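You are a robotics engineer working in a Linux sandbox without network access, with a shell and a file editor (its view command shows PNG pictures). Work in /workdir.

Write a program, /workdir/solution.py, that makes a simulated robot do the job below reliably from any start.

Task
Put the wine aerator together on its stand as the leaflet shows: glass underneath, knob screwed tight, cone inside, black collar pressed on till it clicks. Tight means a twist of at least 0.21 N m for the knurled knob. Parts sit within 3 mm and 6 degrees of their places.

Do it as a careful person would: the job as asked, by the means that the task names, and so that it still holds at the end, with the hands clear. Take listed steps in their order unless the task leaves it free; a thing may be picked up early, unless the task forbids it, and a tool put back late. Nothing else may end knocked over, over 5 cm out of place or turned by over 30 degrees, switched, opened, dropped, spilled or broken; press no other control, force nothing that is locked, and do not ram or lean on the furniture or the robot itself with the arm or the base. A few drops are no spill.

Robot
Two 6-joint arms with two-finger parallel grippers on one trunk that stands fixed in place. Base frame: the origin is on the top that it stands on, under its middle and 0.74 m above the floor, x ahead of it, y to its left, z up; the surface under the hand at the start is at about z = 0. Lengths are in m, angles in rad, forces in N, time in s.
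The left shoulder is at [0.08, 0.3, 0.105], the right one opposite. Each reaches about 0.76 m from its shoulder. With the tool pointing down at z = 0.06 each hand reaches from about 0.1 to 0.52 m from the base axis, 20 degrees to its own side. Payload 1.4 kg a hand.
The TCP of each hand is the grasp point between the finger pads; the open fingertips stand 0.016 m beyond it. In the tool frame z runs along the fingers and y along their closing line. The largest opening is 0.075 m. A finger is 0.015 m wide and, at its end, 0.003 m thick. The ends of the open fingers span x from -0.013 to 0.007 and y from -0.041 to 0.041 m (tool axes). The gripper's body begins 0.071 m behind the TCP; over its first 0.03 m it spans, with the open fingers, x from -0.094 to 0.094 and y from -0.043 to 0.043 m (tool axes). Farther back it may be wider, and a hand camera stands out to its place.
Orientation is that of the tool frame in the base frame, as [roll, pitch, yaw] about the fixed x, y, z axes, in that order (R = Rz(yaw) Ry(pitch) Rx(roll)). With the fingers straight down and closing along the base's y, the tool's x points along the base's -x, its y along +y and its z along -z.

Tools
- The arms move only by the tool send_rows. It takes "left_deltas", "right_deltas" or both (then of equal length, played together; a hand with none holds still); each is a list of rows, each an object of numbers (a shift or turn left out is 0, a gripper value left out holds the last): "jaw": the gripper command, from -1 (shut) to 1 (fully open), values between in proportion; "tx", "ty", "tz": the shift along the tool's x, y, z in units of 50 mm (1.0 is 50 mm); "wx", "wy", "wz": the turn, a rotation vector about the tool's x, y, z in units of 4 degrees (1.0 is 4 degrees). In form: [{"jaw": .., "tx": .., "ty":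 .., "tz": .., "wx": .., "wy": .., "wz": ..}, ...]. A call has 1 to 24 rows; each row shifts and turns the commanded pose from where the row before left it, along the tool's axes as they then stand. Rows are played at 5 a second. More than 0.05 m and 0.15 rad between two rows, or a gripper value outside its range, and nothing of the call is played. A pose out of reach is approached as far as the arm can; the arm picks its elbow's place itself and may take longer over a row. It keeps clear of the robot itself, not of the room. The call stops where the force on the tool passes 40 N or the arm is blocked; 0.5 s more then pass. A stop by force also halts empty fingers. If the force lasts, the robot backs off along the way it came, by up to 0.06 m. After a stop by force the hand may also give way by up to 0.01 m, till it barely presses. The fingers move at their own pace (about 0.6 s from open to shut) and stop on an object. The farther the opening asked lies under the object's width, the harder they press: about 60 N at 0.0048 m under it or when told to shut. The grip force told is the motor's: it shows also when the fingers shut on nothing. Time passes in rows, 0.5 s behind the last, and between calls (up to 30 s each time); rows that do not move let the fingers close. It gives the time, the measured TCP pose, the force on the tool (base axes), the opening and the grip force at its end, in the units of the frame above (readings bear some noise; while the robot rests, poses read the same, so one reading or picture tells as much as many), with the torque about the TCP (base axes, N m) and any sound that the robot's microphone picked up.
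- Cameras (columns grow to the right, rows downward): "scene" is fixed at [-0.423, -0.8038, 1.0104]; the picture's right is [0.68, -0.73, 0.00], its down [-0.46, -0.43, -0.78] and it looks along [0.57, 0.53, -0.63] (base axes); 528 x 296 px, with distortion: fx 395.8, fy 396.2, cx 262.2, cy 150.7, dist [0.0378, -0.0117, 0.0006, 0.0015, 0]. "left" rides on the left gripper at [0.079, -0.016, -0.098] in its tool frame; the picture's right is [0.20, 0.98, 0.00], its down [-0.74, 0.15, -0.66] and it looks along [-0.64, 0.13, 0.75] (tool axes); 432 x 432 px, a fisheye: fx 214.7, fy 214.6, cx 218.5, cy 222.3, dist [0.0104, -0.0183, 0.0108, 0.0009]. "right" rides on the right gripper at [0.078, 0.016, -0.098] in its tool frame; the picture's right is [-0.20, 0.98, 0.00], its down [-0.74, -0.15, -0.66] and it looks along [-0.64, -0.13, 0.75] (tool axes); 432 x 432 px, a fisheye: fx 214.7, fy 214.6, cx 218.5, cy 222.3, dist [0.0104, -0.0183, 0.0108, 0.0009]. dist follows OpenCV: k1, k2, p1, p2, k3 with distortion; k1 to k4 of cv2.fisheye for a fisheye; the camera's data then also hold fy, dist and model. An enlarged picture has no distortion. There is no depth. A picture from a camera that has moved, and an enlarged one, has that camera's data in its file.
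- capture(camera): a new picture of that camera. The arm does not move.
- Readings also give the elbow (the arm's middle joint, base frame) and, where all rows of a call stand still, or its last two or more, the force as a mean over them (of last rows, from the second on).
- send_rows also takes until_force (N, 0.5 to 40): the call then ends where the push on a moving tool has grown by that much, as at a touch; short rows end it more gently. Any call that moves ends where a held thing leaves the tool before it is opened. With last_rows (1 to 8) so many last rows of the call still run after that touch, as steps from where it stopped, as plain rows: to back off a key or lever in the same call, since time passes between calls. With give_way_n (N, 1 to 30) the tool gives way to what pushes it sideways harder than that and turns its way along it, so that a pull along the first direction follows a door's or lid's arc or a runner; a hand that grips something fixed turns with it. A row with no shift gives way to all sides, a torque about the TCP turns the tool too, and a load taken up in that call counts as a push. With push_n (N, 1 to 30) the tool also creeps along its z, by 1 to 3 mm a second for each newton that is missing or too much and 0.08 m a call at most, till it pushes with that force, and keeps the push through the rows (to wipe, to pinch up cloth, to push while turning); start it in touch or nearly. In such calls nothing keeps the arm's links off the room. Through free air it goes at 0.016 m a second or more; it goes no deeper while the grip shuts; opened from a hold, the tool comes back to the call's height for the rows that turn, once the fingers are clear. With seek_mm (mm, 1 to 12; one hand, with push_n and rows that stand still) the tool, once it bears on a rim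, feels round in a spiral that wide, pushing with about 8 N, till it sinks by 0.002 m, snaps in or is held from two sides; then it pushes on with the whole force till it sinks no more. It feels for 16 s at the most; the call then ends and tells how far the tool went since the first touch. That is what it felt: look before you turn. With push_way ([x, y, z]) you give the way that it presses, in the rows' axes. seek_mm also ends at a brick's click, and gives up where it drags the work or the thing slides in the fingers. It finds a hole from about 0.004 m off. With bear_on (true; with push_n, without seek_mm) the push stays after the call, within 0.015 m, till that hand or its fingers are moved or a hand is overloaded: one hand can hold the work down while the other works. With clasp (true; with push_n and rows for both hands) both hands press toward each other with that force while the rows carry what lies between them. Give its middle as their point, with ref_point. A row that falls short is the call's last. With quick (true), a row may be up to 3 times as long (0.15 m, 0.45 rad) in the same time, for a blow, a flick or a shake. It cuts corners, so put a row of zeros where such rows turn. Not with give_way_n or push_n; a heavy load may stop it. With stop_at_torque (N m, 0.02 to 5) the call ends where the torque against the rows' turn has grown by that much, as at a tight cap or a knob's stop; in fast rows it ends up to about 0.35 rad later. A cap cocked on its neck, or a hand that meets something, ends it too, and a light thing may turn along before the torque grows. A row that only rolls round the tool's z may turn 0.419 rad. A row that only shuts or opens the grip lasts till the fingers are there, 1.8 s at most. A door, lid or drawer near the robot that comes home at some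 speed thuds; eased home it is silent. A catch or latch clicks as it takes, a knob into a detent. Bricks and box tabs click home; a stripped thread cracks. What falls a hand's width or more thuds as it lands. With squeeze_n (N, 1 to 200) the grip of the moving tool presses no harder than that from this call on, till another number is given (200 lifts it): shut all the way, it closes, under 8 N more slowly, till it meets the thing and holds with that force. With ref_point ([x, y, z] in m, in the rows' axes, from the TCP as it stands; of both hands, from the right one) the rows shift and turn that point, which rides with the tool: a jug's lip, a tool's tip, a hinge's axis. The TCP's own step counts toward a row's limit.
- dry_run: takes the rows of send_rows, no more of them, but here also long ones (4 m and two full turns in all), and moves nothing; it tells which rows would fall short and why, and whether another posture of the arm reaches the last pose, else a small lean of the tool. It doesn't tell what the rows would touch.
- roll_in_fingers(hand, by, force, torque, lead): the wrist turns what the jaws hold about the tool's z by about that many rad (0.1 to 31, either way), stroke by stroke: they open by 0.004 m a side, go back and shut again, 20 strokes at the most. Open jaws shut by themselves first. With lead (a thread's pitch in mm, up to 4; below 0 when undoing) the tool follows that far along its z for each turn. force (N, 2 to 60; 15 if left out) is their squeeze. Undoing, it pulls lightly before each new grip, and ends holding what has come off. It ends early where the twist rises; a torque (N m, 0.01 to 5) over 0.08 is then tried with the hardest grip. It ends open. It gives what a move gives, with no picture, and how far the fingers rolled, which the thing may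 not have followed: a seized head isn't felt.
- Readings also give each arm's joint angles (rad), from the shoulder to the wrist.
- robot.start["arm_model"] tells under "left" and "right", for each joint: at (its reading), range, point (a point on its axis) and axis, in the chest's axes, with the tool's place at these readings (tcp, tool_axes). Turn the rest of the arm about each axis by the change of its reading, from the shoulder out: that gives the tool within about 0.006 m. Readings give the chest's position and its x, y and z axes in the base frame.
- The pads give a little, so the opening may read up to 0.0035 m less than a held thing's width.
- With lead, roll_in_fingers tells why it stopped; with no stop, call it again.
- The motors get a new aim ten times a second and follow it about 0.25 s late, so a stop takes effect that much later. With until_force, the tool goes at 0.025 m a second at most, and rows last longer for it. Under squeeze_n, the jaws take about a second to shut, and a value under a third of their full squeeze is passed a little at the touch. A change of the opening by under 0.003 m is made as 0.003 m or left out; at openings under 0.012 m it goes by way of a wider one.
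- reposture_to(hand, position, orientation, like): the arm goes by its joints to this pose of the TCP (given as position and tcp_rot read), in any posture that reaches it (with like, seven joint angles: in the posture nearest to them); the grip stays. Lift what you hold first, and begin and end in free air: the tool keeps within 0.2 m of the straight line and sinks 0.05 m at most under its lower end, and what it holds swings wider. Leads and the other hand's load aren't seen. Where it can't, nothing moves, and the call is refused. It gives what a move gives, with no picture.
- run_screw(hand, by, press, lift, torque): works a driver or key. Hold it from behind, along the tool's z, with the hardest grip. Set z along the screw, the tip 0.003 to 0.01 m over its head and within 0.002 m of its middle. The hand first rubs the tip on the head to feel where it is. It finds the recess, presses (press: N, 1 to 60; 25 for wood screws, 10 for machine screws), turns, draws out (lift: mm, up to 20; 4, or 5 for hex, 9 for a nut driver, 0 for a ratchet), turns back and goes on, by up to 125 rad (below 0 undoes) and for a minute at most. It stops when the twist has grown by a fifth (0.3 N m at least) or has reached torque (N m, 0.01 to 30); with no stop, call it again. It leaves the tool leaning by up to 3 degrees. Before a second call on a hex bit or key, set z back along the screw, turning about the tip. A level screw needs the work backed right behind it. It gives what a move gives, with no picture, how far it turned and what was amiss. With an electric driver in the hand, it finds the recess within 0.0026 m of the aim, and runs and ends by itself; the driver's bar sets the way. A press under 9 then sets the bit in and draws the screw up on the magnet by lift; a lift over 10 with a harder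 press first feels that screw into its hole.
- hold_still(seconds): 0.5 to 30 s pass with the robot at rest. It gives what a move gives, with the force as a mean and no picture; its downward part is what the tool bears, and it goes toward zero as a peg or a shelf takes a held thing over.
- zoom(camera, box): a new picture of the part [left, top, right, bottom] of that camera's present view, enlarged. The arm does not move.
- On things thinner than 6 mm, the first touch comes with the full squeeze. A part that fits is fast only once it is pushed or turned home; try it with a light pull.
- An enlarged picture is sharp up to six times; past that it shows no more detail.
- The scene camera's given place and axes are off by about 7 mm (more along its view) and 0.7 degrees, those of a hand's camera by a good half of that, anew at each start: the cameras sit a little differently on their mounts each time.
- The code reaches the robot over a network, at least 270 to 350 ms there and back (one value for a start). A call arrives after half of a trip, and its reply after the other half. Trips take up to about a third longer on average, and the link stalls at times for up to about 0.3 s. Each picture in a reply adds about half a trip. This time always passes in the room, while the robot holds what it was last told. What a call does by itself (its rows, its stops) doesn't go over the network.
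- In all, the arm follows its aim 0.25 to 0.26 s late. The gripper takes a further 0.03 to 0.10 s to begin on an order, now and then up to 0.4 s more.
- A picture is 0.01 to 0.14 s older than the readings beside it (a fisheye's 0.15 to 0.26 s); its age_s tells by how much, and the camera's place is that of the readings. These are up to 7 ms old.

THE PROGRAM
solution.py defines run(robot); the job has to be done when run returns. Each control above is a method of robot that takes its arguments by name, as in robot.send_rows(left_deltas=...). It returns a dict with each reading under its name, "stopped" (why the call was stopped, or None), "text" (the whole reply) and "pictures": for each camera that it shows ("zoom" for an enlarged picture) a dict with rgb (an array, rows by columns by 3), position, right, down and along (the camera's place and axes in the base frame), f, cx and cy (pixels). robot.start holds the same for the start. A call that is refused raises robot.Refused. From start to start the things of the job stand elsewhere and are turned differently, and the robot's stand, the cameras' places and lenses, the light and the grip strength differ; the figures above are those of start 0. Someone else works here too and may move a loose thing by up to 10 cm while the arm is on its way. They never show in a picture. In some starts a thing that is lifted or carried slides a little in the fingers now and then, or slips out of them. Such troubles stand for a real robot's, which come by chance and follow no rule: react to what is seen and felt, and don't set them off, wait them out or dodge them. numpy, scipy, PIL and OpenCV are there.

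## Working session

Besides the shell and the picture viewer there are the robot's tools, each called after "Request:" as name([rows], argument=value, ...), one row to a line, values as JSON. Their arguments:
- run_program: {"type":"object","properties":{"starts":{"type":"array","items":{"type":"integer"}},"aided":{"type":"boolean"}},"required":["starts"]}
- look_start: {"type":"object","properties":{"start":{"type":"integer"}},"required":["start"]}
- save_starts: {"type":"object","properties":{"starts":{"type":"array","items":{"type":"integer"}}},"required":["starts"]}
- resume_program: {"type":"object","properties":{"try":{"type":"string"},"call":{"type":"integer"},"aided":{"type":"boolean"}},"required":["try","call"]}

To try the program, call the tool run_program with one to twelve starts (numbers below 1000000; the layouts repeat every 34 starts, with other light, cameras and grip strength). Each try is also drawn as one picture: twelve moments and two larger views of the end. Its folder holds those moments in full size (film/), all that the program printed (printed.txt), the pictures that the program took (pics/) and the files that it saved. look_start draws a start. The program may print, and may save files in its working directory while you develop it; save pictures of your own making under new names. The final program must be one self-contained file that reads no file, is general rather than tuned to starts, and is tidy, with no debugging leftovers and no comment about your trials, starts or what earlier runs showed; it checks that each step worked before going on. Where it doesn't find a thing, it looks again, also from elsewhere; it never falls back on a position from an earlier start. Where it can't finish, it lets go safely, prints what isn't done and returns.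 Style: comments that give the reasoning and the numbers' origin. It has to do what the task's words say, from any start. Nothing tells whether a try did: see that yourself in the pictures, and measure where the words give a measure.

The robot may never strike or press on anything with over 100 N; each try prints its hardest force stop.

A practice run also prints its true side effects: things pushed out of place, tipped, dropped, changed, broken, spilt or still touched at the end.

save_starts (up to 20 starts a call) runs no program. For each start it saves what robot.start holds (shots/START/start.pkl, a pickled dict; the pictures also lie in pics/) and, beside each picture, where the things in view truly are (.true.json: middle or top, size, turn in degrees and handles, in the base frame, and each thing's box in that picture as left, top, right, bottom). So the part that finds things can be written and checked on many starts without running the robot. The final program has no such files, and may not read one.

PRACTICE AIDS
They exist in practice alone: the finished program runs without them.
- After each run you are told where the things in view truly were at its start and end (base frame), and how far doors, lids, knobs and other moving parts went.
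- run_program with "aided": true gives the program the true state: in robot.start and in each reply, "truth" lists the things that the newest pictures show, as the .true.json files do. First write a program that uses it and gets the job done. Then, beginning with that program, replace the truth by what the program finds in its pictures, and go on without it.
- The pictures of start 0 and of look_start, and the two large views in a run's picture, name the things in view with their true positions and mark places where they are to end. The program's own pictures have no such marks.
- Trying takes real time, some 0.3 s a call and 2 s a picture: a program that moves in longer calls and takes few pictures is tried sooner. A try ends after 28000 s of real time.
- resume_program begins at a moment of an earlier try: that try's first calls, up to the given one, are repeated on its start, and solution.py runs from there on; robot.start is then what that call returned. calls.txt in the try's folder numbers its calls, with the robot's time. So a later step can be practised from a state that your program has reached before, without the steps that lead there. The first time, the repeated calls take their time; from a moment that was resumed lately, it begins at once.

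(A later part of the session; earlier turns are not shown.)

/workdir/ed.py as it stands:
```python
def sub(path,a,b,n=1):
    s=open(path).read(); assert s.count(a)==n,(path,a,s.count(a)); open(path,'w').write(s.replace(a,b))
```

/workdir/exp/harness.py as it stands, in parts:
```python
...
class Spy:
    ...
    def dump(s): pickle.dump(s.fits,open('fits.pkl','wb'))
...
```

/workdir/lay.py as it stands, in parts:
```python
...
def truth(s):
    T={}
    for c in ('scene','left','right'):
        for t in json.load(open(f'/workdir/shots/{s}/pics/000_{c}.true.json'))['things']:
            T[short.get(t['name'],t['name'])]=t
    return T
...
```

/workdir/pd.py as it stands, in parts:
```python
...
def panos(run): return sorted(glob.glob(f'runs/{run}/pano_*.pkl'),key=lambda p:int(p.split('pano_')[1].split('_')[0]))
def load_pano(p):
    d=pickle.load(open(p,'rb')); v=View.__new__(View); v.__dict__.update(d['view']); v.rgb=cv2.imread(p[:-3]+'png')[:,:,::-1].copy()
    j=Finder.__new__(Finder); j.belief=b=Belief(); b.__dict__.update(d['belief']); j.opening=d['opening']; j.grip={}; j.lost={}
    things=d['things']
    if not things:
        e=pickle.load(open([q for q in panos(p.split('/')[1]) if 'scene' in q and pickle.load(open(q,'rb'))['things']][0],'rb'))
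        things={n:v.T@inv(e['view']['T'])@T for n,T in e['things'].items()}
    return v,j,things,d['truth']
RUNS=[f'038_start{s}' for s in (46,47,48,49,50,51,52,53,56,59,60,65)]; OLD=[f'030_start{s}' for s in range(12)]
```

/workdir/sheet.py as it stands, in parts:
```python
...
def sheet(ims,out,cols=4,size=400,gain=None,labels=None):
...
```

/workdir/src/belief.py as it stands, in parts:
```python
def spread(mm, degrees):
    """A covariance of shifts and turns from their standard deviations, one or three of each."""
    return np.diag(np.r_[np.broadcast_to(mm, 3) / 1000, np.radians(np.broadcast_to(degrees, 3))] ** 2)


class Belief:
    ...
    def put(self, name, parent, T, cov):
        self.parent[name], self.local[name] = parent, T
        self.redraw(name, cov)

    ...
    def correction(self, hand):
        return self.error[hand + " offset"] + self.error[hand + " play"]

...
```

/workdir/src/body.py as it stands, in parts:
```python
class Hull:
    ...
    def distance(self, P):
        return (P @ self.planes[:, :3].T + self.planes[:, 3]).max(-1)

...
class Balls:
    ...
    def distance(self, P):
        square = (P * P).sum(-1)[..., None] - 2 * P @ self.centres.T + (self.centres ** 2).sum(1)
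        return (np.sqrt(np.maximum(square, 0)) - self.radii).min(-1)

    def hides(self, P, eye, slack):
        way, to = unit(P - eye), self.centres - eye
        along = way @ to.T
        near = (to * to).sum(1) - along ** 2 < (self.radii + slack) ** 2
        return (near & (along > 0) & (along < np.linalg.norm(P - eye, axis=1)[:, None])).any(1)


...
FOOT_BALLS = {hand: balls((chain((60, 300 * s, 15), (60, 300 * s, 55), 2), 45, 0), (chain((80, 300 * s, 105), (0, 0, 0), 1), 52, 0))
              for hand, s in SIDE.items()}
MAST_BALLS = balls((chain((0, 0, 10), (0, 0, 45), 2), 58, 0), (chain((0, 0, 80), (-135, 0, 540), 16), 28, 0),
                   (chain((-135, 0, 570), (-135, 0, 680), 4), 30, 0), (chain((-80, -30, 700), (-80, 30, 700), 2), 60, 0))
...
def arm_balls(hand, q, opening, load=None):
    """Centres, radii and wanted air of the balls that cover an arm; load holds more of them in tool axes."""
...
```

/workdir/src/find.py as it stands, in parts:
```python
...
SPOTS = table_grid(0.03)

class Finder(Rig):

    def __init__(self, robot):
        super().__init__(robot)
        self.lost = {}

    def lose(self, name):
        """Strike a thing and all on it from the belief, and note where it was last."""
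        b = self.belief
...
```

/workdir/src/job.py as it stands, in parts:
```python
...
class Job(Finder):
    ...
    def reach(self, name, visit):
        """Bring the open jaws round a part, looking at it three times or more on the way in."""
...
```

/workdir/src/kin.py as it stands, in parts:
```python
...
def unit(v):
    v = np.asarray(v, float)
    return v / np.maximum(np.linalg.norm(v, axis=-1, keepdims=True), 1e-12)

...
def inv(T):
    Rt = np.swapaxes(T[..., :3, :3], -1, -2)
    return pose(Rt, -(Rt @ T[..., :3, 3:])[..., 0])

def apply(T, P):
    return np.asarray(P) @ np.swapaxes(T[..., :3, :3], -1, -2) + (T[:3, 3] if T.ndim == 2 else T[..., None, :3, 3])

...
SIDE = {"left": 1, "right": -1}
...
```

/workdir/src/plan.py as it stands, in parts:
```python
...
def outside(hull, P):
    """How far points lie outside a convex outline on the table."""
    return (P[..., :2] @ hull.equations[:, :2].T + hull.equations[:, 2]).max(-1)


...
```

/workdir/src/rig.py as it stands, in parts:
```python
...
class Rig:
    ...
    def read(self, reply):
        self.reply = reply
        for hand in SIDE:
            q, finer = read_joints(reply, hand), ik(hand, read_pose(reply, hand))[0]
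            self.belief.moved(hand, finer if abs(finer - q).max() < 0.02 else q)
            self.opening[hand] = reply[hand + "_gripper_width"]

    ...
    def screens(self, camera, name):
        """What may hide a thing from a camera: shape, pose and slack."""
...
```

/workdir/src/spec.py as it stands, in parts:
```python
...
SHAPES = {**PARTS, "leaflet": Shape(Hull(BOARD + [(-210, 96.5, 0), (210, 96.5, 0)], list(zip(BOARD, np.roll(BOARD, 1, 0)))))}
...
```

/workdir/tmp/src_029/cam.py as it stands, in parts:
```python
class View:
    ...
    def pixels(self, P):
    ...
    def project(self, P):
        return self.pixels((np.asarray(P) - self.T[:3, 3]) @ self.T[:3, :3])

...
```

```bash
cd /workdir && cat exp/harness.py exp/util.py exp/e15.py exp/e12.py pd.py t23.py mk.sh mock.py dev.py
```

```text
import pickle,time,traceback,os
class Spy:
    """counts calls, keeps the last truth"""
    def __init__(s,robot,n=0): s.robot=robot; s.start=robot.start; s.Refused=robot.Refused; s.n=n; s.truth=tru(robot.start); s.clock=robot.start['clock']; s.job=None; s.fresh=set(s.truth); s.was_held=set(); s.last=None
    def __getattr__(s,k):
        f=getattr(s.robot,k)
        def g(**a):
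            if s.clock>2600: raise RuntimeError('too long')
            s.n+=1; r=f(**a); t=tru(r); s.clock=r.get('clock',s.clock); s.last=r
            if k!='send_rows': s.fresh=set(t)
            for n,v in t.items():
                o=s.truth.get(n); held=s.job is not None and s.job.belief.parent.get(n) in SIDE
                if o and not held and n not in s.was_held and (np.linalg.norm(np.subtract(v['centre'],o['centre']))>.0035 or abs(v['tilt']-o['tilt'])>5) and n!='knob':
                    print('   MOVED',s.n,n,o['centre'],'->',v['centre'],o['yaw'],v['yaw'],'tilt',v['tilt'])
                s.was_held=(set(s.was_held)-{n})|({n} if held else set())
            s.truth.update(t)
            if k=='send_rows':
                extra=[l for l in r['text'].split('\n') if not l.startswith(('left_','right_','clock','chest','stops so far','left joints allow','right joints allow'))]
                if any(extra): print('   TEXT',s.n,' | '.join(extra)[:300])
            return r
        return g
def dev(base):
  class Dev(base):
    fits=[]
    def say(s,*a): print('%3d %4.0fs cpu%4.0f'%(s.robot.n,s.robot.clock,time.process_time()),*a,flush=True)
    def note(s,view,name,T0,T,q,m,n,cov=None):
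        t=s.robot.truth.get(name); e=''
        if t: e=(1000*(apply(T,SHAPES[name].middle)-t['centre'])).round(0)
        print('      fit%d@%d %s %s q=%.2f m=%.1f n=%d move'%(len(s.fits),s.robot.n,view.camera,name,q,m,n),err(T0,T),'vs truth',e)
        s.fits.append(dict(view={k:getattr(view,k) for k in ('T','f','c','model','dist','size','camera')},name=name,T0=T0,T=T,q=q,m=m,n=n,cov=cov,call=s.robot.n,truth=dict(s.robot.truth),
            things={k:s.belief.pose(k) for k in SHAPES if k in s.belief.local},parent=dict(s.belief.parent),hands={h:(s.belief.pose(h),s.opening[h],s.belief.joints[h]+s.belief.correction(h)) for h in SIDE}))
    def dump(s): pickle.dump(s.fits,open('fits.pkl','wb'))
    def advance(s,name):
        s.checkpoint(); super().advance(name)
    def checkpoint(s):
        def plain(v):
            if isinstance(v,View): return ('View',{a:getattr(v,a) for a in ('rgb','T','f','c','model','dist','size')})
            if isinstance(v,Grip): return ('Grip',v.__dict__)
            if isinstance(v,dict): return {k:plain(x) for k,x in v.items()}
            return v
        p=s.planner
        d=dict(belief=s.belief.__dict__,planner=dict(rest=p.rest,failed=p.failed,barred=p.barred,free=p.free.points,table=p.table.points),truth=s.robot.truth,
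               more=plain({k:v for k,v in s.__dict__.items() if k not in ('belief','planner','robot','reply')}))
        pickle.dump(d,open('ck_%d.pkl'%s.robot.n,'wb')); s.dump()
  return Dev
def restore(cls,robot,run,n):
    d=pickle.load(open(f'/workdir/runs/{run}/ck_{n}.pkl','rb')); s=cls.__new__(cls); s.robot=Spy(robot,n); s.robot.job=s; s.robot.truth={**d['truth'],**s.robot.truth}
    s.belief=Belief(); s.belief.__dict__.update(d['belief'])
    def full(v):
        if isinstance(v,tuple) and len(v)==2 and v[0]=='View': o=View.__new__(View); o.__dict__.update(v[1]); return o
        if isinstance(v,tuple) and len(v)==2 and v[0]=='Grip': return Grip(**{'bite':np.zeros(3),'turns':0,**v[1]})
        if isinstance(v,dict): return {k:full(x) for k,x in v.items()}
        return v
    s.__dict__.update(full(d['more'])); s.planner=p=Planner(s.belief); p.rest=d['planner']['rest']; p.failed=d['planner']['failed']; p.barred=d['planner'].get('barred',p.barred); p.free=ConvexHull(d['planner']['free']); p.table=ConvexHull(d['planner']['table'])
    s.reply=robot.start
    return s
WORK=np.array([(x,y,z) for x in np.arange(-.1,.8,.02) for y in np.arange(-.74,.75,.02) for z in (0,.09) if np.hypot(x-.06,abs(y)-.3)<.75 and np.hypot(x,y)<.88])
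class Aided:
    """finds things by the truth"""
    def keep(j,cam,P=WORK,tag=''):
        v=j.panorama(cam,P)
        if v is None: return
        k=j.robot.n; cv2.imwrite(f'pano_{k}_{cam}{tag}.png',v.rgb[:,:,::-1]); b=j.belief
        pickle.dump(dict(view={a:getattr(v,a) for a in ('T','f','c','model','dist','size','camera')},truth=dict(j.robot.truth),belief=b.__dict__,opening=j.opening,
            things={n:b.pose(n) for n in SHAPES if n in b.local}),open(f'pano_{k}_{cam}{tag}.pkl','wb'))
    def from_truth(j,n):
        t=j.robot.truth[n]; T=truth_pose(t,n); b=j.belief
        if n=='column' and t['tilt']>45:
            for cam in ('scene','left','right'):
                v=j.picture(cam,np.array(t['centre'])+.1*np.vstack([np.eye(3),-np.eye(3)])); best=(0,T)
                for a in np.arange(0,360,12):
                    T=truth_pose(dict(t,yaw=a),n); b.put(n,None,T,on_table(T,4,0)); b.parent[n]=None
                    c=pose(p=t['centre']); sc=j.screens(cam,n); E=outline(v,SHAPES[n],T,sc)
                    if len(E)>40:
                        T0,D=b.seen_from(n,cam+' camera'); q=locate(v,SHAPES[n],T,D@b.P@D.T+spread([6,6,.3],[.3,.3,5]),sc)[2]
                        if q>best[0]: best=(q,T)
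                T=best[1]
                if best[0]>.28: break
        b.put(n,None,T,on_table(T,8,6 if n in TURNED else 0))
    def survey(j):
        for h in SIDE: j.find_fingers(h)
        if COLLECT:
            for c in ('scene','left','right'): j.keep(c,tag='_first')
        for n in sorted(j.robot.truth,key=lambda n:n=='column'):
            if n=='column': j.look('scene',['base'])
            T=truth_pose(j.robot.truth[n],n); j.belief.put(n,None,T,on_table(T,8,3 if n in TURNED else 0))
        for n in ('base','column','body','arm','collar','dish','sieve','cone','knob','glass','leaflet'):
            if n in j.belief.local: j.look('scene',[n])
        for h in SIDE:
            v=j.blank(h)
            for n in ('base','arm','body','collar','column','dish'):
                if n in j.belief.local: j.measure(v,n)
        j.planner.map_room()
        for h in SIDE: j.planner.choose_rest(h)
        if COLLECT or len(j.robot.truth)<11:
            for h in SIDE: j.to_rest(h)
            for c in ('scene','left','right'): j.keep(c,tag='_rest')
            for n in j.robot.truth:
                if n not in j.belief.local: j.from_truth(n)
            j.planner.map_room()
    def find_lost(j):
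        if not j.lost: return
        for n in [n for n in SHAPES if n in j.lost]:
            P=WORK[np.linalg.norm(WORK[:,:2]-j.lost[n][:2],axis=1)<.16]
            for c in ("scene","left","right"): j.keep(c,P,"_lost"+n)
            t=j.robot.truth[n]; print('   LOST',n,'last',j.lost.pop(n).round(3),t['centre'],t['yaw'],t['tilt'],t['foot_top_z'])
            if n!='base' and np.linalg.norm(apply(j.belief.pose(STEPS[n].on)@seat_of(n),SHAPES[n].middle)-t['centre'])<.012 if n in STEPS and STEPS[n].on in j.belief.local else False:
                j.belief.put(n,STEPS[n].on,seat_of(n),play_of(n,2,2)); j.look_aside('left',[n]); j.look('left',[n])
            elif t['foot_top_z'][0]>.004 or (t['tilt']>5 and n!='column'): raise RuntimeError('tumbled')
            else: j.from_truth(n); j.look('scene',[n])
COLLECT=True

def logged(f):
    """run f with all prints going to log.txt; print only a digest"""
    import sys,io
    out=sys.stdout; sys.stdout=open('log.txt','w',buffering=1)
    try: f()
    except Exception: traceback.print_exc(file=sys.stdout)
    sys.stdout.close(); sys.stdout=out
    L=open('log.txt').read().split('\n')
    print('\n'.join(l[:130] for l in [l for l in L[:-3] if l.startswith(('Trouble',))][:4]+L[-3:]))
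np.set_printoptions(precision=4,suppress=True,linewidth=170)
def err(A,B):
    return np.r_[1000*(B[:3,3]-A[:3,3]),np.degrees(rotvec(B[:3,:3]@A[:3,:3].T))].round(1)
SHORT={'slate base':'base','drip dish':'dish','small tasting glass':'glass','square column':'column','wooden arm':'arm','knurled knob':'knob','aerator body':'body','spreader cone':'cone','pouring collar':'collar','sediment sieve':'sieve','wine aerator leaflet':'leaflet'}
def tru(r): return {SHORT.get(t['name'],t['name']):t for t in r.get('truth') or []}
def truth_pose(t,name):
    s=SHAPES[name]; R=turn(2,np.radians(t['yaw']))
    if name=='column' and t['tilt']>45: R=R@turn(1,-np.pi/2)
    return pose(p=t['centre'])@R@pose(p=-s.middle)
def run(robot):
    class J(Aided,Job): pass
    def f():
        j=dev(J)(Spy(robot)); j.robot.job=j; b=j.belief; j.planner.floor=.09
        for h in SIDE: j.find_fingers(h)
        wanted=np.ones(len(SPOTS)); fresh=np.ones(len(SPOTS),bool); cams=('scene','left','right')
        for k in range(5):
            for c in cams:
                seen=j.in_sight(c,b.joints,SPOTS+.02*UP)
                if c=='scene': seen&=fresh; fresh&=~seen
                wanted[seen]*=.2
                P=SPOTS[cKDTree(SPOTS[seen]).query(SPOTS)[0]<.07] if seen.any() else SPOTS[:0]
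                if c in SIDE:
                    v=j.picture(c)
                    for n in ('base','arm','body','collar','column','dish'):
                        if n in b.local: j.measure(v,n)
                j.keep(c,np.vstack([P,P+.09*UP]),'_%d'%k); j.say(k,c,seen.sum(),wanted.sum().round())
                if k==0 and c=='scene':
                    for n in j.robot.truth:
                        T=truth_pose(j.robot.truth[n],n); b.put(n,None,T,on_table(T,8,(20 if n=='column' else 3) if n in TURNED else 0))
                    for n in ('base','body','arm','collar','column','dish','sieve','cone','knob','glass','leaflet'):
                        if n in b.local: j.look('scene',[n])
                    j.planner.map_room(); wanted*=np.where(outside(j.planner.table,SPOTS)<.1,1,.2)
            if k<4: cams=('scene',j.next_view(wanted,fresh)); j.say(cams,b.joints[cams[1]].round(2))
        j.dump()
    logged(f)
from scipy.spatial import cKDTree
def run(robot):
    class J(Aided,Job): pass
    def f():
        j=dev(J)(Spy(robot)); j.robot.job=j
        try: j.work()
        finally: j.say('DONE',j.done); j.dump()
    logged(f)
"""offline access to collected panoramas"""
from dev import *
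import glob,re
def panos(run): return sorted(glob.glob(f'runs/{run}/pano_*.pkl'),key=lambda p:int(p.split('pano_')[1].split('_')[0]))
def load_pano(p):
    d=pickle.load(open(p,'rb')); v=View.__new__(View); v.__dict__.update(d['view']); v.rgb=cv2.imread(p[:-3]+'png')[:,:,::-1].copy()
    j=Finder.__new__(Finder); j.belief=b=Belief(); b.__dict__.update(d['belief']); j.opening=d['opening']; j.grip={}; j.lost={}
    things=d['things']
    if not things:
        e=pickle.load(open([q for q in panos(p.split('/')[1]) if 'scene' in q and pickle.load(open(q,'rb'))['things']][0],'rb'))
        things={n:v.T@inv(e['view']['T'])@T for n,T in e['things'].items()}
    return v,j,things,d['truth']
RUNS=[f'038_start{s}' for s in (46,47,48,49,50,51,52,53,56,59,60,65)]; OLD=[f'030_start{s}' for s in range(12)]
from pd import *
rng=np.random.default_rng(0); IN={}
for n,s in SHAPES.items():
    P=rng.uniform(s.low,s.high,(4000,3)); IN[n]=P[s.distance(P)<0][:150]
out={n:[] for n in [*SHAPES,'table']}
def feat(rgb):
    a=np.log(rgb+6.); return np.stack([a[...,1],a[...,0]-a[...,1],a[...,2]-a[...,1]],-1)
for run in RUNS+OLD:
    for p in panos(run):
        if 'lost' in p or (run in OLD and 'scene' not in p): continue
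        v,j,things,_=load_pano(p); b=j.belief
        for n,T in things.items(): b.put(n,None,T,spread(0,0))
        F=feat(cv2.GaussianBlur(v.rgb,(0,0),1))
        def sample(P,name):
            u=v.project(P); ok=(u>2).all(1)&(u<v.size-3).all(1)&(apply(inv(v.T),P)[:,2]>.05)
            for o,To,sl in j.screens(v.camera,name):
                if ok.any(): ok[ok]=~o.hides(apply(inv(To),P[ok]),apply(inv(To),v.T[:3,3]),.004)
            return F[u[ok,1].astype(int),u[ok,0].astype(int)],ok.mean()
        hull=ConvexHull(np.array([T[:2,3] for T in things.values()])); S=SPOTS[outside(hull,SPOTS)<0]
        t,_=sample(S,None)
        if len(t)<15: continue
        t0=np.median(t,0); out['table'].append(np.percentile(t-t0,[10,50,90],axis=0).T.ravel())
        for n,T in things.items():
            f,part=sample(apply(T,IN[n]),n)
            if part>(.5 if n=='leaflet' else .9): out[n].append(np.percentile(f-t0,[15,50,85],axis=0).T.ravel())
for n,o in out.items():
    o=np.array(o); print('%-8s'%n,len(o),' | '.join('%s med %s  lo %.2f hi %.2f'%(c,np.percentile(o[:,3*k+1],[2,15,50,85,98]).round(2),np.median(o[:,3*k]),np.median(o[:,3*k+2])) for k,c in enumerate('LRB')))
#!/bin/bash
# usage: mk.sh [exp files...]  -> solution.py (core + dev files)
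cat src/{kin,cam,shape,parts,body,spec,fit,belief,plan,rig,find,job}.py "$@" > solution.py
"""kinematic stand-in without pictures: catches python errors and planning gaps in the job's flow"""
from dev import *
import lay,sys,time
exec(open('exp/harness.py').read())
class Fake:
    class Refused(Exception): pass
    def __init__(s,n):
        s.start=pickle.load(open(f'shots/{n}/start.pkl','rb')); s.r={k:v for k,v in s.start.items() if k!='pictures'}; s.r['text']=''; s.r['stopped']=None
        T=lay.truth(n)
        for k in (n+34,n-34):
            if 0<=k<40: T={**lay.truth(k),**T}
        if n==13: T['sieve']=dict(lay.truth(0)['sieve'],centre=[.4,-.35,.012])
        if n==25: T['body']=dict(lay.truth(0)['body'],centre=[.35,-.32,.043])
        s.start['truth']=list(T.values()); s.T={h:read_pose(s.r,h) for h in SIDE}
    def send_rows(s,left_deltas=None,right_deltas=None,**k):
        h='left' if left_deltas else 'right'; rows=left_deltas or right_deltas; s.r=dict(s.r); s.r['clock']+=.2*len(rows)+.85; s.r['text']=''
        for w in rows:
            s.T[h]=s.T[h]@pose(rot(np.radians(4)*np.array([w.get(a,0) for a in ('wx','wy','wz')])),.05*np.array([w.get(a,0) for a in ('tx','ty','tz')]))
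            if 'jaw' in w: s.r[h+'_gripper_width']=(w['jaw']+1)*.0375 if w['jaw']>-1 else s.job.grip[h].width-.001
        s.r[h+'_position']=s.T[h][:3,3]; s.r[h+'_tcp_rot']=Rotation.from_matrix(s.T[h][:3,:3]).as_euler('xyz'); q=ik(h,s.T[h])[0]
        s.r[h+'_joint angles']=[q[0],q[1],0,q[2],q[3],q[4]+np.pi/2,q[5]]
        b=s.job.belief; s.r[h+'_wrist_torque']=[0,0,.5*(b.parent['knob']=='column' and b.local['knob'][2,3]<KNOB_HOME)]
        if b.parent['collar'] in SIDE: s.job.heard='snap'
        return s.r
    def capture(s,camera): s.r['clock']+=.5; return dict(s.r,pictures=s.start['pictures'])
    def zoom(s,camera,box): s.r['clock']+=.5; return dict(s.r,pictures={'zoom':s.start['pictures'][camera]})
class J(Aided,Job):
    pics=0
    def match(s,*a): return None,None
    def measure(s,view,name,roam=False): return True
    def keep(s,*a,**k): pass
    def picture(s,*a): s.pics+=1; return super().picture(*a)
    def say(s,*a):
        if V: print(s.robot.n,*a)
V='-v' in sys.argv
for n in [int(a) for a in sys.argv[1:] if a!='-v']:
    f=Fake(n); j=J(Spy(f)); f.job=j; t=time.time(); 
    j.work(); print(n,len(j.done),'calls',j.robot.n,'pics',j.pics,'clock',round(f.r['clock']),'cpu',round(time.time()-t))
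import sys,pickle,os
from sheet import sheet
def load(*names):
    for n in names: exec(compile(open(f'/workdir/{n}.py').read(),f'/workdir/{n}.py','exec'),globals())
load('src/kin','src/cam','exp/util')
def rect(v,T,xr,yr,ppm=5,grid=10,gamma=0.7):
    """picture of the plane z=0 of frame T, x right, y up, in mm"""
    xs=np.arange(xr[0],xr[1],1/ppm); ys=np.arange(yr[1],yr[0],-1/ppm)
    X,Y=np.meshgrid(xs,ys); u=v.project(apply(T,np.stack([X,Y,0*X],-1).reshape(-1,3)/1000)).reshape(X.shape+(2,)).astype(np.float32)
    im=cv2.remap(v.rgb,u[...,0],u[...,1],cv2.INTER_CUBIC); im=(255*(im/255)**gamma).astype(np.uint8); o=im.copy()
    for x in range(int(np.ceil(xr[0]/grid))*grid,int(xr[1]),grid):
        c=int(round((x-xr[0])*ppm)); o[:,c]=(0,255,255); cv2.putText(im,str(x),(c+2,12),0,0.4,(0,0,255),1); cv2.putText(o,str(x),(c+2,12),0,0.4,(0,0,255),1)
    for y in range(int(np.ceil(yr[0]/grid+1e-6))*grid,int(yr[1]),grid):
        c=int(round((yr[1]-y)*ppm)); o[c]=(0,255,255); cv2.putText(im,str(y),(0,c-2),0,0.4,(0,0,255),1); cv2.putText(o,str(y),(0,c-2),0,0.4,(0,0,255),1)
    return cv2.addWeighted(im,0.7,o,0.3,0)
load('src/shape','src/parts','src/body','src/spec','src/fit','src/belief','src/plan','src/rig','src/find','src/job')
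def truth_pose(t,name):
    s=SHAPES[name]; R=turn(2,np.radians(t['yaw']))
    if name=='column' and t['tilt']>45: R=R@turn(1,-np.pi/2)
    return pose(p=t['centre'])@R@pose(p=-s.middle)
def overlay(v,items,k=2,gamma=0.7,others=()):
    im=cv2.resize((255*(v.rgb/255)**gamma).astype(np.uint8),None,fx=k,fy=k,interpolation=cv2.INTER_CUBIC)
    for i,(s,T) in enumerate(items):
        E=outline(v,s,T,others,3.0); u=(v.project(apply(T,E[:,:3]))+0.5)*k-0.5
        for p in u: cv2.circle(im,(int(p[0]*16),int(p[1]*16)),12,[(0,255,0),(255,0,255),(0,255,255),(255,128,0)][i%4],-1,cv2.LINE_AA,4)
    return im
def cam_cov(v,T,pos=0.004,ang=0.05):
    # uncertainty of a thing's pose that follows from the camera's
    d=T[:3,3]-v.T[:3,3]; A=np.eye(6); A[:3,3:]=-np.cross(np.eye(3),d)
    return A@np.diag([pos**2]*3+[ang**2]*3)@A.T
```

```bash
cd /workdir && ls runs/038_start46/ && python -c "
import cv2,glob
for p in sorted(glob.glob('runs/038_start*/pano_*scene_0.png')): print(p,cv2.imread(p).shape)
" && cat sheet.py lay.py fv.py && du -sh runs && df -h . | tail -1
```

```text
calls.txt
film
film.png
fits.pkl
log.txt
pano_103_left_3.pkl
pano_103_left_3.png
pano_108_scene_4.pkl
pano_108_scene_4.png
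pano_121_right_4.pkl
pano_121_right_4.png
pano_26_scene_0.pkl
pano_26_scene_0.png
pano_43_left_0.pkl
pano_43_left_0.png
pano_49_right_0.pkl
pano_49_right_0.png
pano_60_scene_1.pkl
pano_60_scene_1.png
pano_71_left_1.pkl
pano_71_left_1.png
pano_77_scene_2.pkl
pano_77_scene_2.png
pano_90_right_2.pkl
pano_90_right_2.png
pano_95_scene_3.pkl
pano_95_scene_3.png
pics
printed.txt
solution.py
runs/038_start46/pano_26_scene_0.png (1151, 1954, 3)
runs/038_start47/pano_19_scene_0.png (1107, 1894, 3)
runs/038_start48/pano_24_scene_0.png (1146, 1962, 3)
runs/038_start49/pano_17_scene_0.png (925, 1604, 3)
runs/038_start50/pano_25_scene_0.png (1158, 1941, 3)
runs/038_start51/pano_17_scene_0.png (985, 1679, 3)
runs/038_start52/pano_21_scene_0.png (1171, 1766, 3)
runs/038_start53/pano_17_scene_0.png (1056, 1803, 3)
runs/038_start56/pano_17_scene_0.png (1019, 1761, 3)
runs/038_start59/pano_18_scene_0.png (1277, 1761, 3)
runs/038_start60/pano_23_scene_0.png (1332, 1601, 3)
runs/038_start65/pano_19_scene_0.png (1188, 1893, 3)
import sys,pickle,cv2,numpy as np
def sheet(ims,out,cols=4,size=400,gain=None,labels=None):
    o=[]
    for i,im in enumerate(ims):
        im=im.astype(np.float32)
        if gain: im=255*(im/255)**gain
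        s=size/im.shape[1]; im=cv2.resize(im,None,fx=s,fy=s,interpolation=cv2.INTER_AREA if s<1 else cv2.INTER_CUBIC)
        im=np.clip(im,0,255).astype(np.uint8)[:,:,::-1].copy()
        if labels: cv2.putText(im,str(labels[i]),(3,14),0,0.45,(0,255,255),1)
        o.append(im)
    rows=[]
    for i in range(0,len(o),cols):
        r=o[i:i+cols]; H=max(a.shape[0] for a in r)
        r=[np.pad(a,((0,H-a.shape[0]),(0,size-a.shape[1]),(0,0))) for a in r]+[np.zeros((H,size,3),np.uint8)]*(cols-len(r))
        rows.append(np.hstack(r))
    cv2.imwrite(out,np.vstack(rows))
import json, numpy as np, pickle
short={'slate base':'base','drip dish':'dish','small tasting glass':'glass','square column':'column','wooden arm':'arm','knurled knob':'knob','aerator body':'body','spreader cone':'cone','pouring collar':'collar','sediment sieve':'sieve','wine aerator leaflet':'leaflet'}
def truth(s):
    T={}
    for c in ('scene','left','right'):
        for t in json.load(open(f'/workdir/shots/{s}/pics/000_{c}.true.json'))['things']:
            T[short.get(t['name'],t['name'])]=t
    return T
if __name__=='__main__':
  print('   ',' '.join(f'{k:8s}' for k in short.values()))
  for s in range(40):
    T=truth(s)
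    o=[]
    for k in short.values():
        if k not in T: o.append('  --    '); continue
        c=np.array(T[k]['centre'][:2])
        o.append('%3d/%3d '%(100*np.linalg.norm(c-[.06,.3]),100*np.linalg.norm(c-[.06,-.3])))
    b=T['base']
    print('%2d '%s,' '.join(o),b['centre'][:2],b['yaw'],[k for k in T if k not in short.values()],[k for k in T if T[k]['tilt']!=0 and k!='column'], {k:T[k]['size'] for k in T if T[k]['size']!=truth(0)[k]['size']})
"""fv.py run idx... : overlays of recorded fits (green = fit, magenta = prior)"""
from dev import *
import glob
def fits(run): return pickle.load(open(f'runs/{run}/fits.pkl','rb'))
def view_of(run,f):
    v=View.__new__(View); v.__dict__.update(f['view'])
    p=pic_files(run).get(f['call']) if v.model!='fisheye' or pic_files(run).get(f['call'],'').endswith(v.camera+'.png') else None
    v.rgb=cv2.imread(p or f'runs/{run}/pics/000_{v.camera}.png')[:,:,::-1].copy(); return v
@functools.cache
def pic_files(run):
    calls=[int(l.split()[0]) for l in open(f'runs/{run}/calls.txt') if l.split()[-1] in ('zoom','capture')]
    files=sorted((p for p in glob.glob(f'runs/{run}/pics/*.png') if '/000_' not in p),key=lambda p:int(p.split('/')[-1].split('_')[0]))
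    return dict(zip(calls[::-1],files[::-1]))
def screens_of(f):
    o=[(SHAPES[k],T,-.0003) for k,T in f['things'].items() if k!=f['name']]
    return o+[(gripper(round(op*1000)),T,.0006) for T,op,q in f['hands'].values()]
if __name__=='__main__':
    ims=[];lab=[];run=None;plain=False;cols=4;size=400
    for a in sys.argv[1:]:
        if '_start' in a: run=a; F=fits(run); continue
        if a[0]=='c': cols=int(a[1:]); size=1560//cols; continue
        plain=a[0]=='p'; f=F[int(a.lstrip('p'))]; v=view_of(run,f); s=SHAPES[f['name']]
        ims.append(overlay(v,[] if plain else [(s,f['T'])]+([(s,f['T0'])] if f['q']<.18 or f['m']>15 else []),2,.6,screens_of(f))); lab.append('%s %s %s q%.2f'%(run[4:],a,f['name'],f['q']))
    sheet(ims,'tmp/a.png',cols,size,labels=lab)
3.1G	runs
/dev/vda        252G  4.6G   77G   6% /
```

```bash
cd /workdir && python -c "
import cv2,glob
from sheet import sheet
ps=sorted(glob.glob('runs/038_start*/pano_*scene_0.png'))
sheet([cv2.imread(p)[:,:,::-1] for p in ps],'tmp/a.png',3,640,labels=[p.split('/')[1] for p in ps])
"
```

```text
(no output)
```

View /workdir/tmp/a.png

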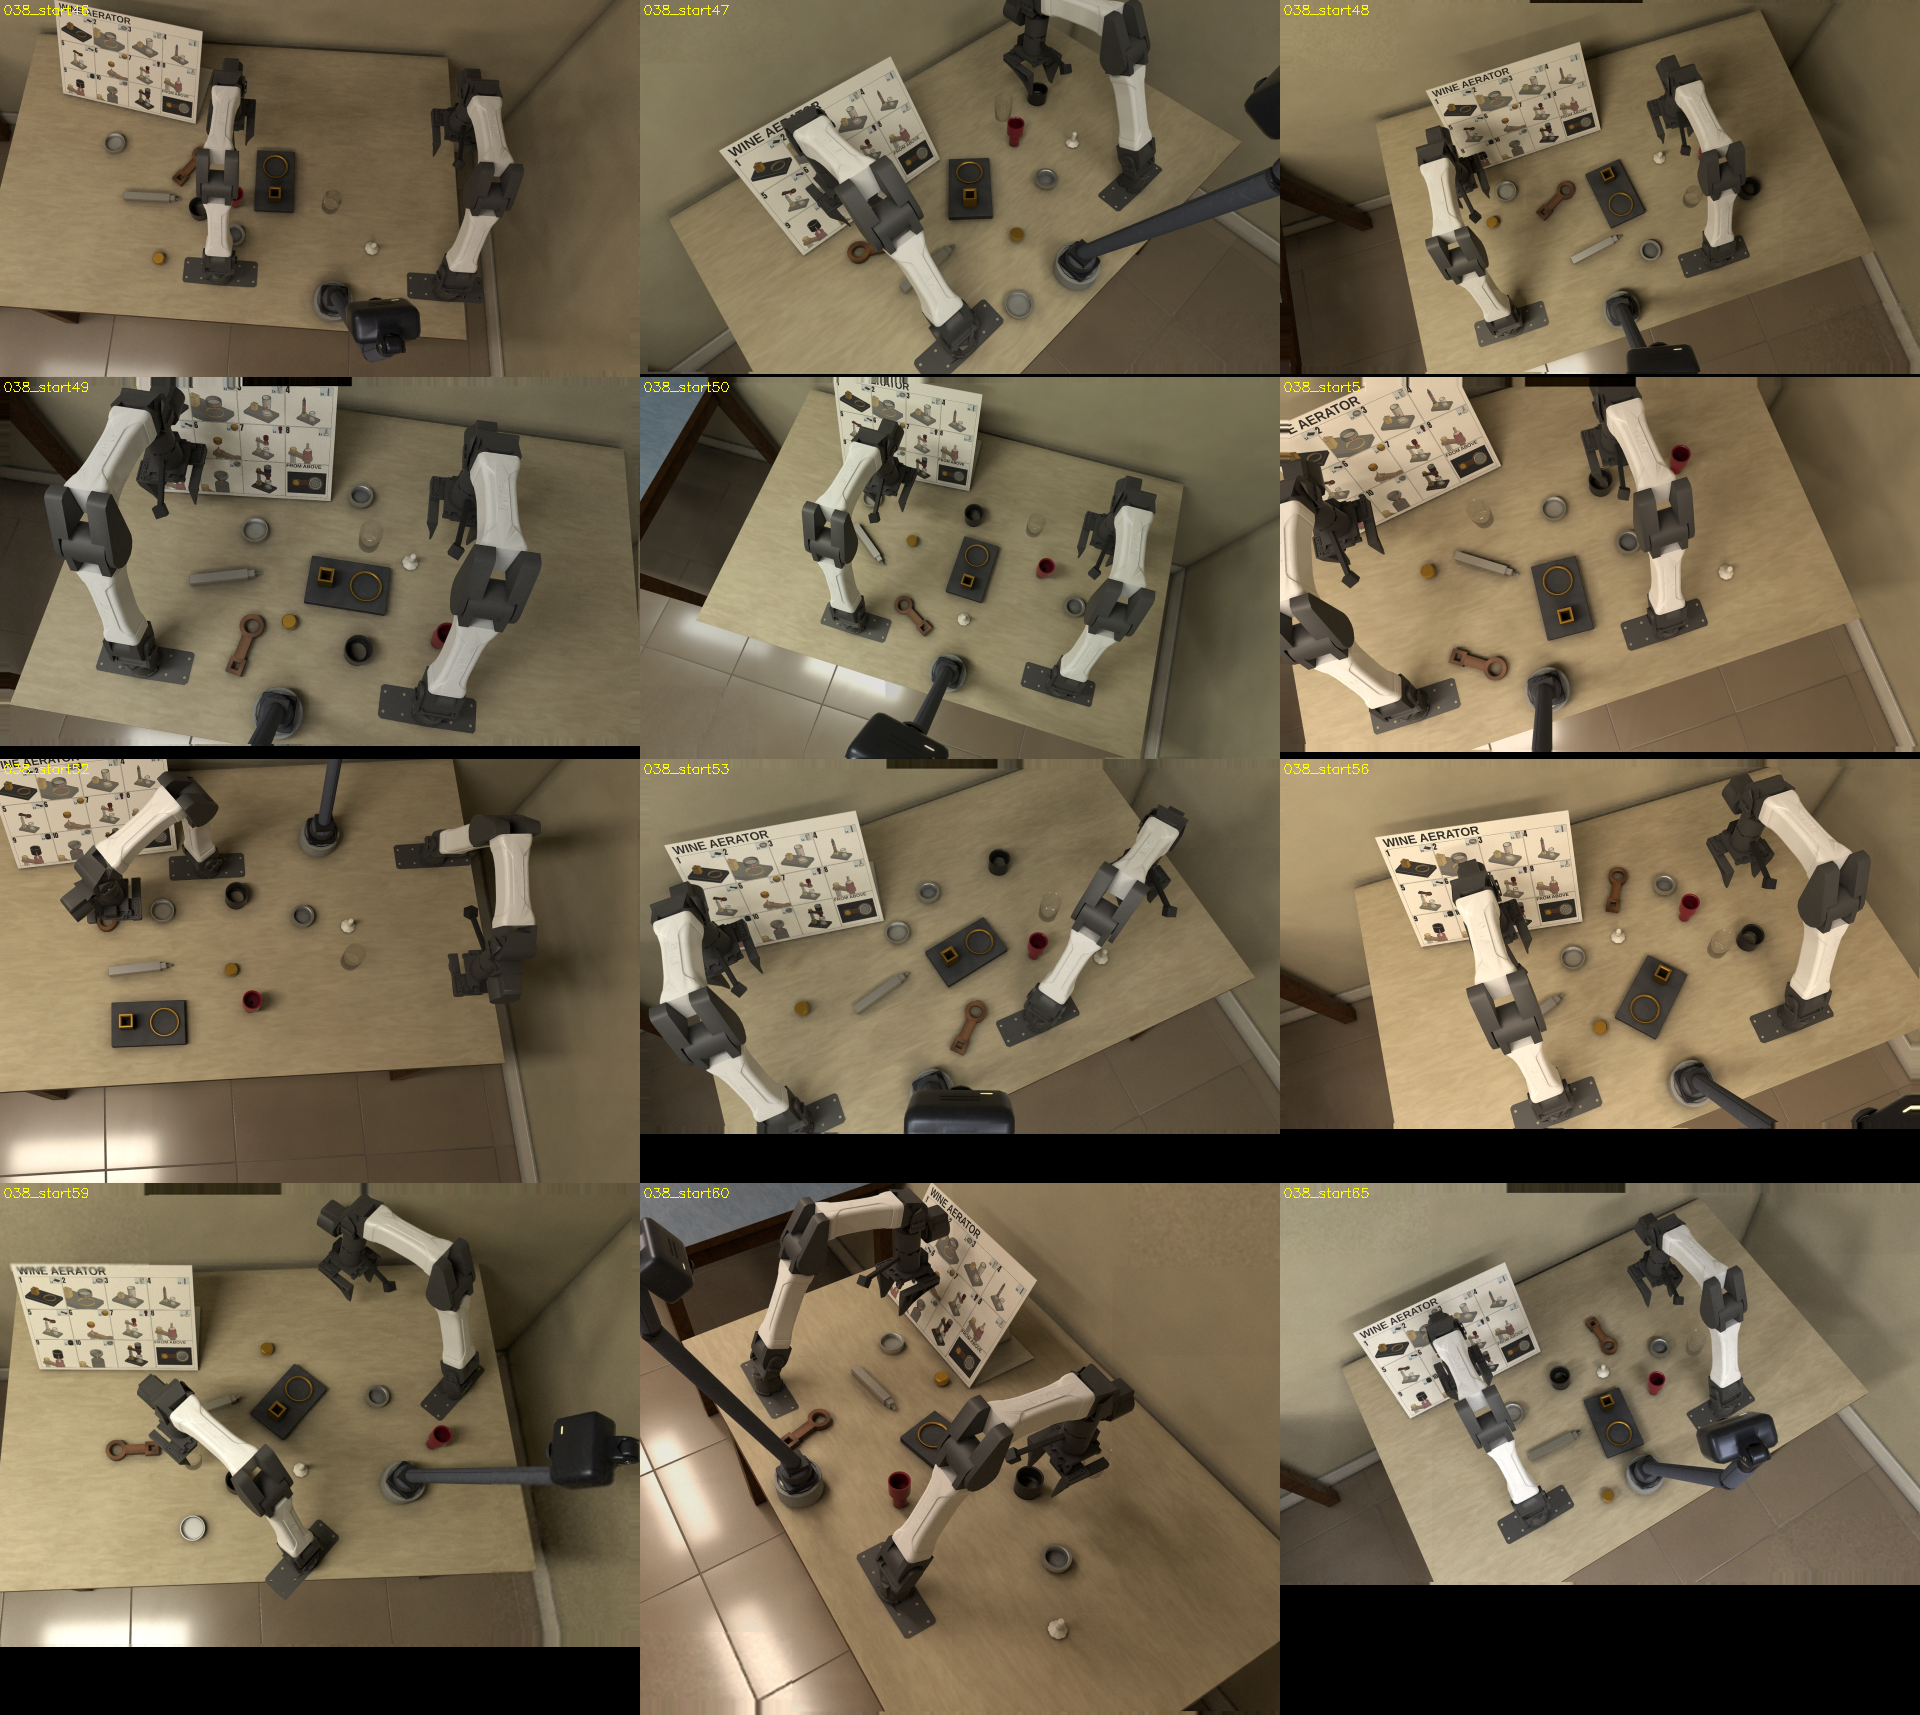

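```bash
cd /workdir && export OMP_NUM_THREADS=1 OPENBLAS_NUM_THREADS=1; ulimit -v 2500000; cat > t24.py <<'E'
from pd import *
rng=np.random.default_rng(0); IN={}
for n,s in SHAPES.items():
    P=rng.uniform(s.low,s.high,(4000,3)); IN[n]=P[s.distance(P)<0][:150]
IN['leaflet']=np.array([(x,-.0965+.1345*t,.265*t) for x in np.linspace(-.2,.2,15) for t in np.linspace(.03,.97,10)])
out={n:[] for n in [*SHAPES,'table']}
def feat(rgb):
    a=np.log(rgb+6.); return np.stack([a[...,1],a[...,0]-a[...,1],a[...,2]-a[...,1]],-1)
for run in RUNS:
    for p in panos(run):
        v,j,things,_=load_pano(p); b=j.belief
        for n,T in things.items(): b.put(n,None,T,spread(0,0))
        F=feat(cv2.GaussianBlur(v.rgb,(0,0),1))
        def sample(P,name):
            u=v.project(P); ok=(u>2).all(1)&(u<v.size-3).all(1)&(apply(inv(v.T),P)[:,2]>.05)
            for o,To,sl in j.screens(v.camera,name):
                if ok.any(): ok[ok]=~o.hides(apply(inv(To),P[ok]),apply(inv(To),v.T[:3,3]),.004)
            return F[u[ok,1].astype(int),u[ok,0].astype(int)],ok.mean()
        hull=ConvexHull(np.array([T[:2,3] for T in things.values()])); S=SPOTS[outside(hull,SPOTS)<0]
        t,_=sample(S,None)
        if len(t)<15: continue
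        t0=np.median(t,0); out['table'].append(t-t0)
        for n,T in things.items():
            f,part=sample(apply(T,IN[n]),n)
            if part>(.5 if n=='leaflet' else .9): out[n].append(f-t0)
pickle.dump(out,open('tmp/cols.pkl','wb'))
for n,o in out.items():
    k=len(o); o=np.vstack(o); print('%-8s'%n,k,' | '.join('%s %s'%(c,np.percentile(o[:,k],[3,10,25,50,75,90,97]).round(2)) for k,c in enumerate('LRB')))
import lay
for s in range(34):
    T=lay.truth(s); 
    if 'leaflet' in T:
        t=T['leaflet']; c=np.array(t['centre']); print(s,c[:2],t['yaw'],round((t['yaw']+90-np.degrees(np.arctan2(c[1],c[0]))+180)%360-180),end=' | ')
E
timeout 550 python t24.py
```

```text
base     44 L [-1.92 -1.4  -1.07 -0.88 -0.75 -0.59 -0.34] | R [-0.1  -0.09 -0.08 -0.07  0.05  0.21  0.26] | B [-0.94 -0.71 -0.08  0.18  0.21  0.22  0.23]
dish     58 L [-0.89 -0.63 -0.41 -0.24 -0.1   0.09  0.41] | R [-0.09 -0.08 -0.07 -0.05 -0.01  0.    0.02] | B [-0.04 -0.01  0.03  0.1   0.15  0.19  0.21]
glass    49 L [-0.48 -0.38 -0.27 -0.18 -0.1  -0.05  0.02] | R [-0.01 -0.01 -0.    0.01  0.01  0.02  0.02] | B [-0.04 -0.03 -0.02 -0.01  0.    0.01  0.03]
column   42 L [-0.63 -0.39 -0.23 -0.05  0.09  0.21  0.34] | R [-0.08 -0.07 -0.06 -0.05 -0.03 -0.    0.01] | B [-0.02  0.01  0.07  0.12  0.15  0.17  0.19]
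arm      40 L [-1.8  -1.45 -0.98 -0.69 -0.51 -0.37 -0.26] | R [0.09 0.14 0.19 0.23 0.27 0.29 0.32] | B [-0.33 -0.26 -0.21 -0.14 -0.05  0.02  0.06]
knob     54 L [-0.76 -0.62 -0.49 -0.36 -0.19 -0.07  0.13] | R [0.   0.14 0.17 0.19 0.21 0.24 0.26] | B [-1.09 -0.96 -0.84 -0.76 -0.68 -0.46 -0.01]
body     47 L [-2.91 -2.53 -1.7  -1.39 -1.14 -0.88 -0.47] | R [0.19 0.43 0.64 0.81 0.97 1.24 1.58] | B [-0.02  0.03  0.12  0.24  0.34  0.45  0.67]
cone     42 L [-0.5  -0.23 -0.01  0.21  0.36  0.44  0.51] | R [-0.07 -0.06 -0.06 -0.05 -0.03 -0.    0.02] | B [-0.04  0.    0.07  0.11  0.13  0.14  0.15]
collar   42 L [-2.65 -2.19 -1.76 -1.35 -1.09 -0.81 -0.54] | R [-0.1  -0.06 -0.03 -0.01  0.02  0.05  0.08] | B [-0.13 -0.07 -0.    0.05  0.11  0.17  0.22]
sieve    46 L [-1.15 -0.79 -0.57 -0.39 -0.28 -0.16  0.22] | R [-0.1  -0.09 -0.07 -0.04 -0.02  0.    0.01] | B [-0.03  0.    0.04  0.09  0.16  0.19  0.21]
leaflet  32 L [-0.99 -0.39  0.01  0.33  0.43  0.49  0.54] | R [-0.12 -0.07 -0.06 -0.05 -0.05 -0.02  0.1 ] | B [-0.02  0.1   0.13  0.14  0.15  0.16  0.18]
table    109 L [-0.43 -0.19 -0.08  0.    0.06  0.12  0.17] | R [-0.02 -0.01 -0.01  0.    0.01  0.01  0.02] | B [-0.03 -0.02 -0.01  0.    0.01  0.02  0.03]
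0 [0.573 0.307] -91.0 -29 | 1 [0.388 0.286] -45.0 9 | 2 [0.625 0.308] -89.0 -25 | 3 [0.642 0.263] -85.0 -17 | 4 [0.636 0.292] -98.0 -33 | 5 [0.581 0.33 ] -84.0 -24 | 6 [0.629 0.23 ] -82.0 -12 | 7 [0.657 0.101] -93.0 -12 | 8 [0.621 0.397] -93.0 -36 | 9 [ 0.654 -0.028] -86.0 6 | 10 [ 0.658 -0.01 ] -146.0 -55 | 11 [0.635 0.077] -98.0 -15 | 12 [0.626 0.602] -100.0 -54 | 13 [0.555 0.239] -89.0 -22 | 14 [0.623 0.102] -88.0 -7 | 15 [0.577 0.189] -84.0 -12 | 16 [0.637 0.321] -86.0 -23 | 17 [0.625 0.182] -80.0 -6 | 18 [-0.07  -0.593] 94.0 -79 | 19 [0.595 0.136] -101.0 -24 | 20 [0.622 0.206] -96.0 -24 | 21 [0.592 0.33 ] -74.0 -13 | 22 [0.603 0.285] -100.0 -35 | 23 [0.598 0.067] -84.0 0 | 24 [0.634 0.313] -81.0 -17 | 25 [0.802 0.192] -138.0 -61 | 26 [0.559 0.257] -90.0 -25 | 27 [0.632 0.214] -99.0 -28 | 28 [0.622 0.249] -93.0 -25 | 29 [0.616 0.518] -95.0 -45 | 30 [0.64  0.071] -94.0 -10 | 31 [0.571 0.274] -90.0 -26 | 32 [0.632 0.374] -86.0 -27 | 33 [0.589 0.351] -102.0 -43 | 
```

```bash
cd /workdir && export OMP_NUM_THREADS=1 OPENBLAS_NUM_THREADS=1; ulimit -v 2500000; cat > src/spot.py <<'E'

def table_grid(step):
    """Points of the table's plane on which a thing of the job can stand: round the front of the robot, a little beyond its reach."""
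    x, y = np.meshgrid(np.arange(-0.15, 0.87, step), np.arange(-0.78, 0.78, step))
    return np.stack([x, y, 0 * x], -1)[np.hypot(x - 0.06, abs(y) - 0.3) < 0.8]


SPOTS = table_grid(0.03)


def covered(view, robot, things):
    """Which pixels show the robot (rows of centre and radius) or one of these things."""
    mask = np.zeros(view.rgb.shape[:2], np.uint8)
    ball = unit(np.random.default_rng(0).normal(size=(60, 3)))
    for P in [*(robot[:, None, :3] + robot[:, None, 3:] * ball), *things]:
        C = apply(inv(view.T), P)
        if (C[:, 2] > 0.02).sum() > 2:
            cv2.fillConvexPoly(mask, cv2.convexHull(view.pixels(C[C[:, 2] > 0.02]).astype(np.int32)), 1)
    return mask > 0


def sample(view, image, P):
    """An image's values at points, and those of its border for points outside."""
    u = np.clip(view.project(P) + 0.5, 0, view.size - 1).astype(int)
    return image[u[..., 1], u[..., 0]]


def tints(view, mask):
    """For each pixel the logarithms of its brightness, of its red and of its blue, each against the bare table's there."""
    a = np.log(cv2.GaussianBlur(view.rgb, (0, 0), 1) + np.float32(6)) @ np.float32([[0, 1, 0], [1, -1, -1], [0, 0, 1]])
    near = SPOTS[np.argsort(np.linalg.norm(SPOTS - [0.27, 0, 0], axis=1))]
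    near = near[~sample(view, mask, near)][:150]
    if len(near) < 10:
        return None
    a -= np.median(sample(view, a, near), 0)
    bare = (~mask & (abs(a) < [0.7, 0.04, 0.05]).all(2)).astype(np.float32)
    small = cv2.resize(np.dstack([a[..., 0] * bare, bare]), None, fx=1 / 8, fy=1 / 8, interpolation=cv2.INTER_AREA)
    light = cv2.resize(cv2.GaussianBlur(small, (0, 0), 5), tuple(view.size.tolist()))
    a[..., 0] -= light[..., 0] / (light[..., 1] + 0.001)
    return a
E
python - <<'E'
from ed import sub
import re
s=open('src/find.py').read()
s=s[s.index('class Finder'):]
open('src/find.py','w').write('\n'+s)
sub('mk.sh','rig,find','rig,spot,find')
sub('dev.py',"'src/rig','src/find'","'src/rig','src/spot','src/find'")
E
cat > t25.py <<'E'
from pd import *
ims=[]
for run,k in (('038_start46',0),('038_start48',0),('038_start60',0),('038_start46',4),('038_start59',1),('038_start65',6)):
    p=panos(run)[k]; v,j,things,_=load_pano(p); b=j.belief
    robot=np.vstack([MAST_BALLS[:,:4],*(f[:,:4] for f in FOOT_BALLS.values()),*(np.column_stack(arm_balls(h,b.joints[h]+b.correction(h),.075)[:2]) for h in SIDE)])
    robot=robot[np.linalg.norm(robot[:,:3]-v.T[:3,3],axis=1)>.06]
    m=covered(v,robot,[]); m[[0,-1]]=m[:,[0,-1]]=True
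    a=tints(v,m)
    im=np.dstack([128+a[...,0]*400,128+a[...,1]*800,128+a[...,2]*600]); im[m]=v.rgb[m]*[.5,1,.5]
    ims.append(np.clip(im,0,255))
sheet(ims,'tmp/a.png',2,900)
E
timeout 300 python t25.py
```

```text
(no output)
```

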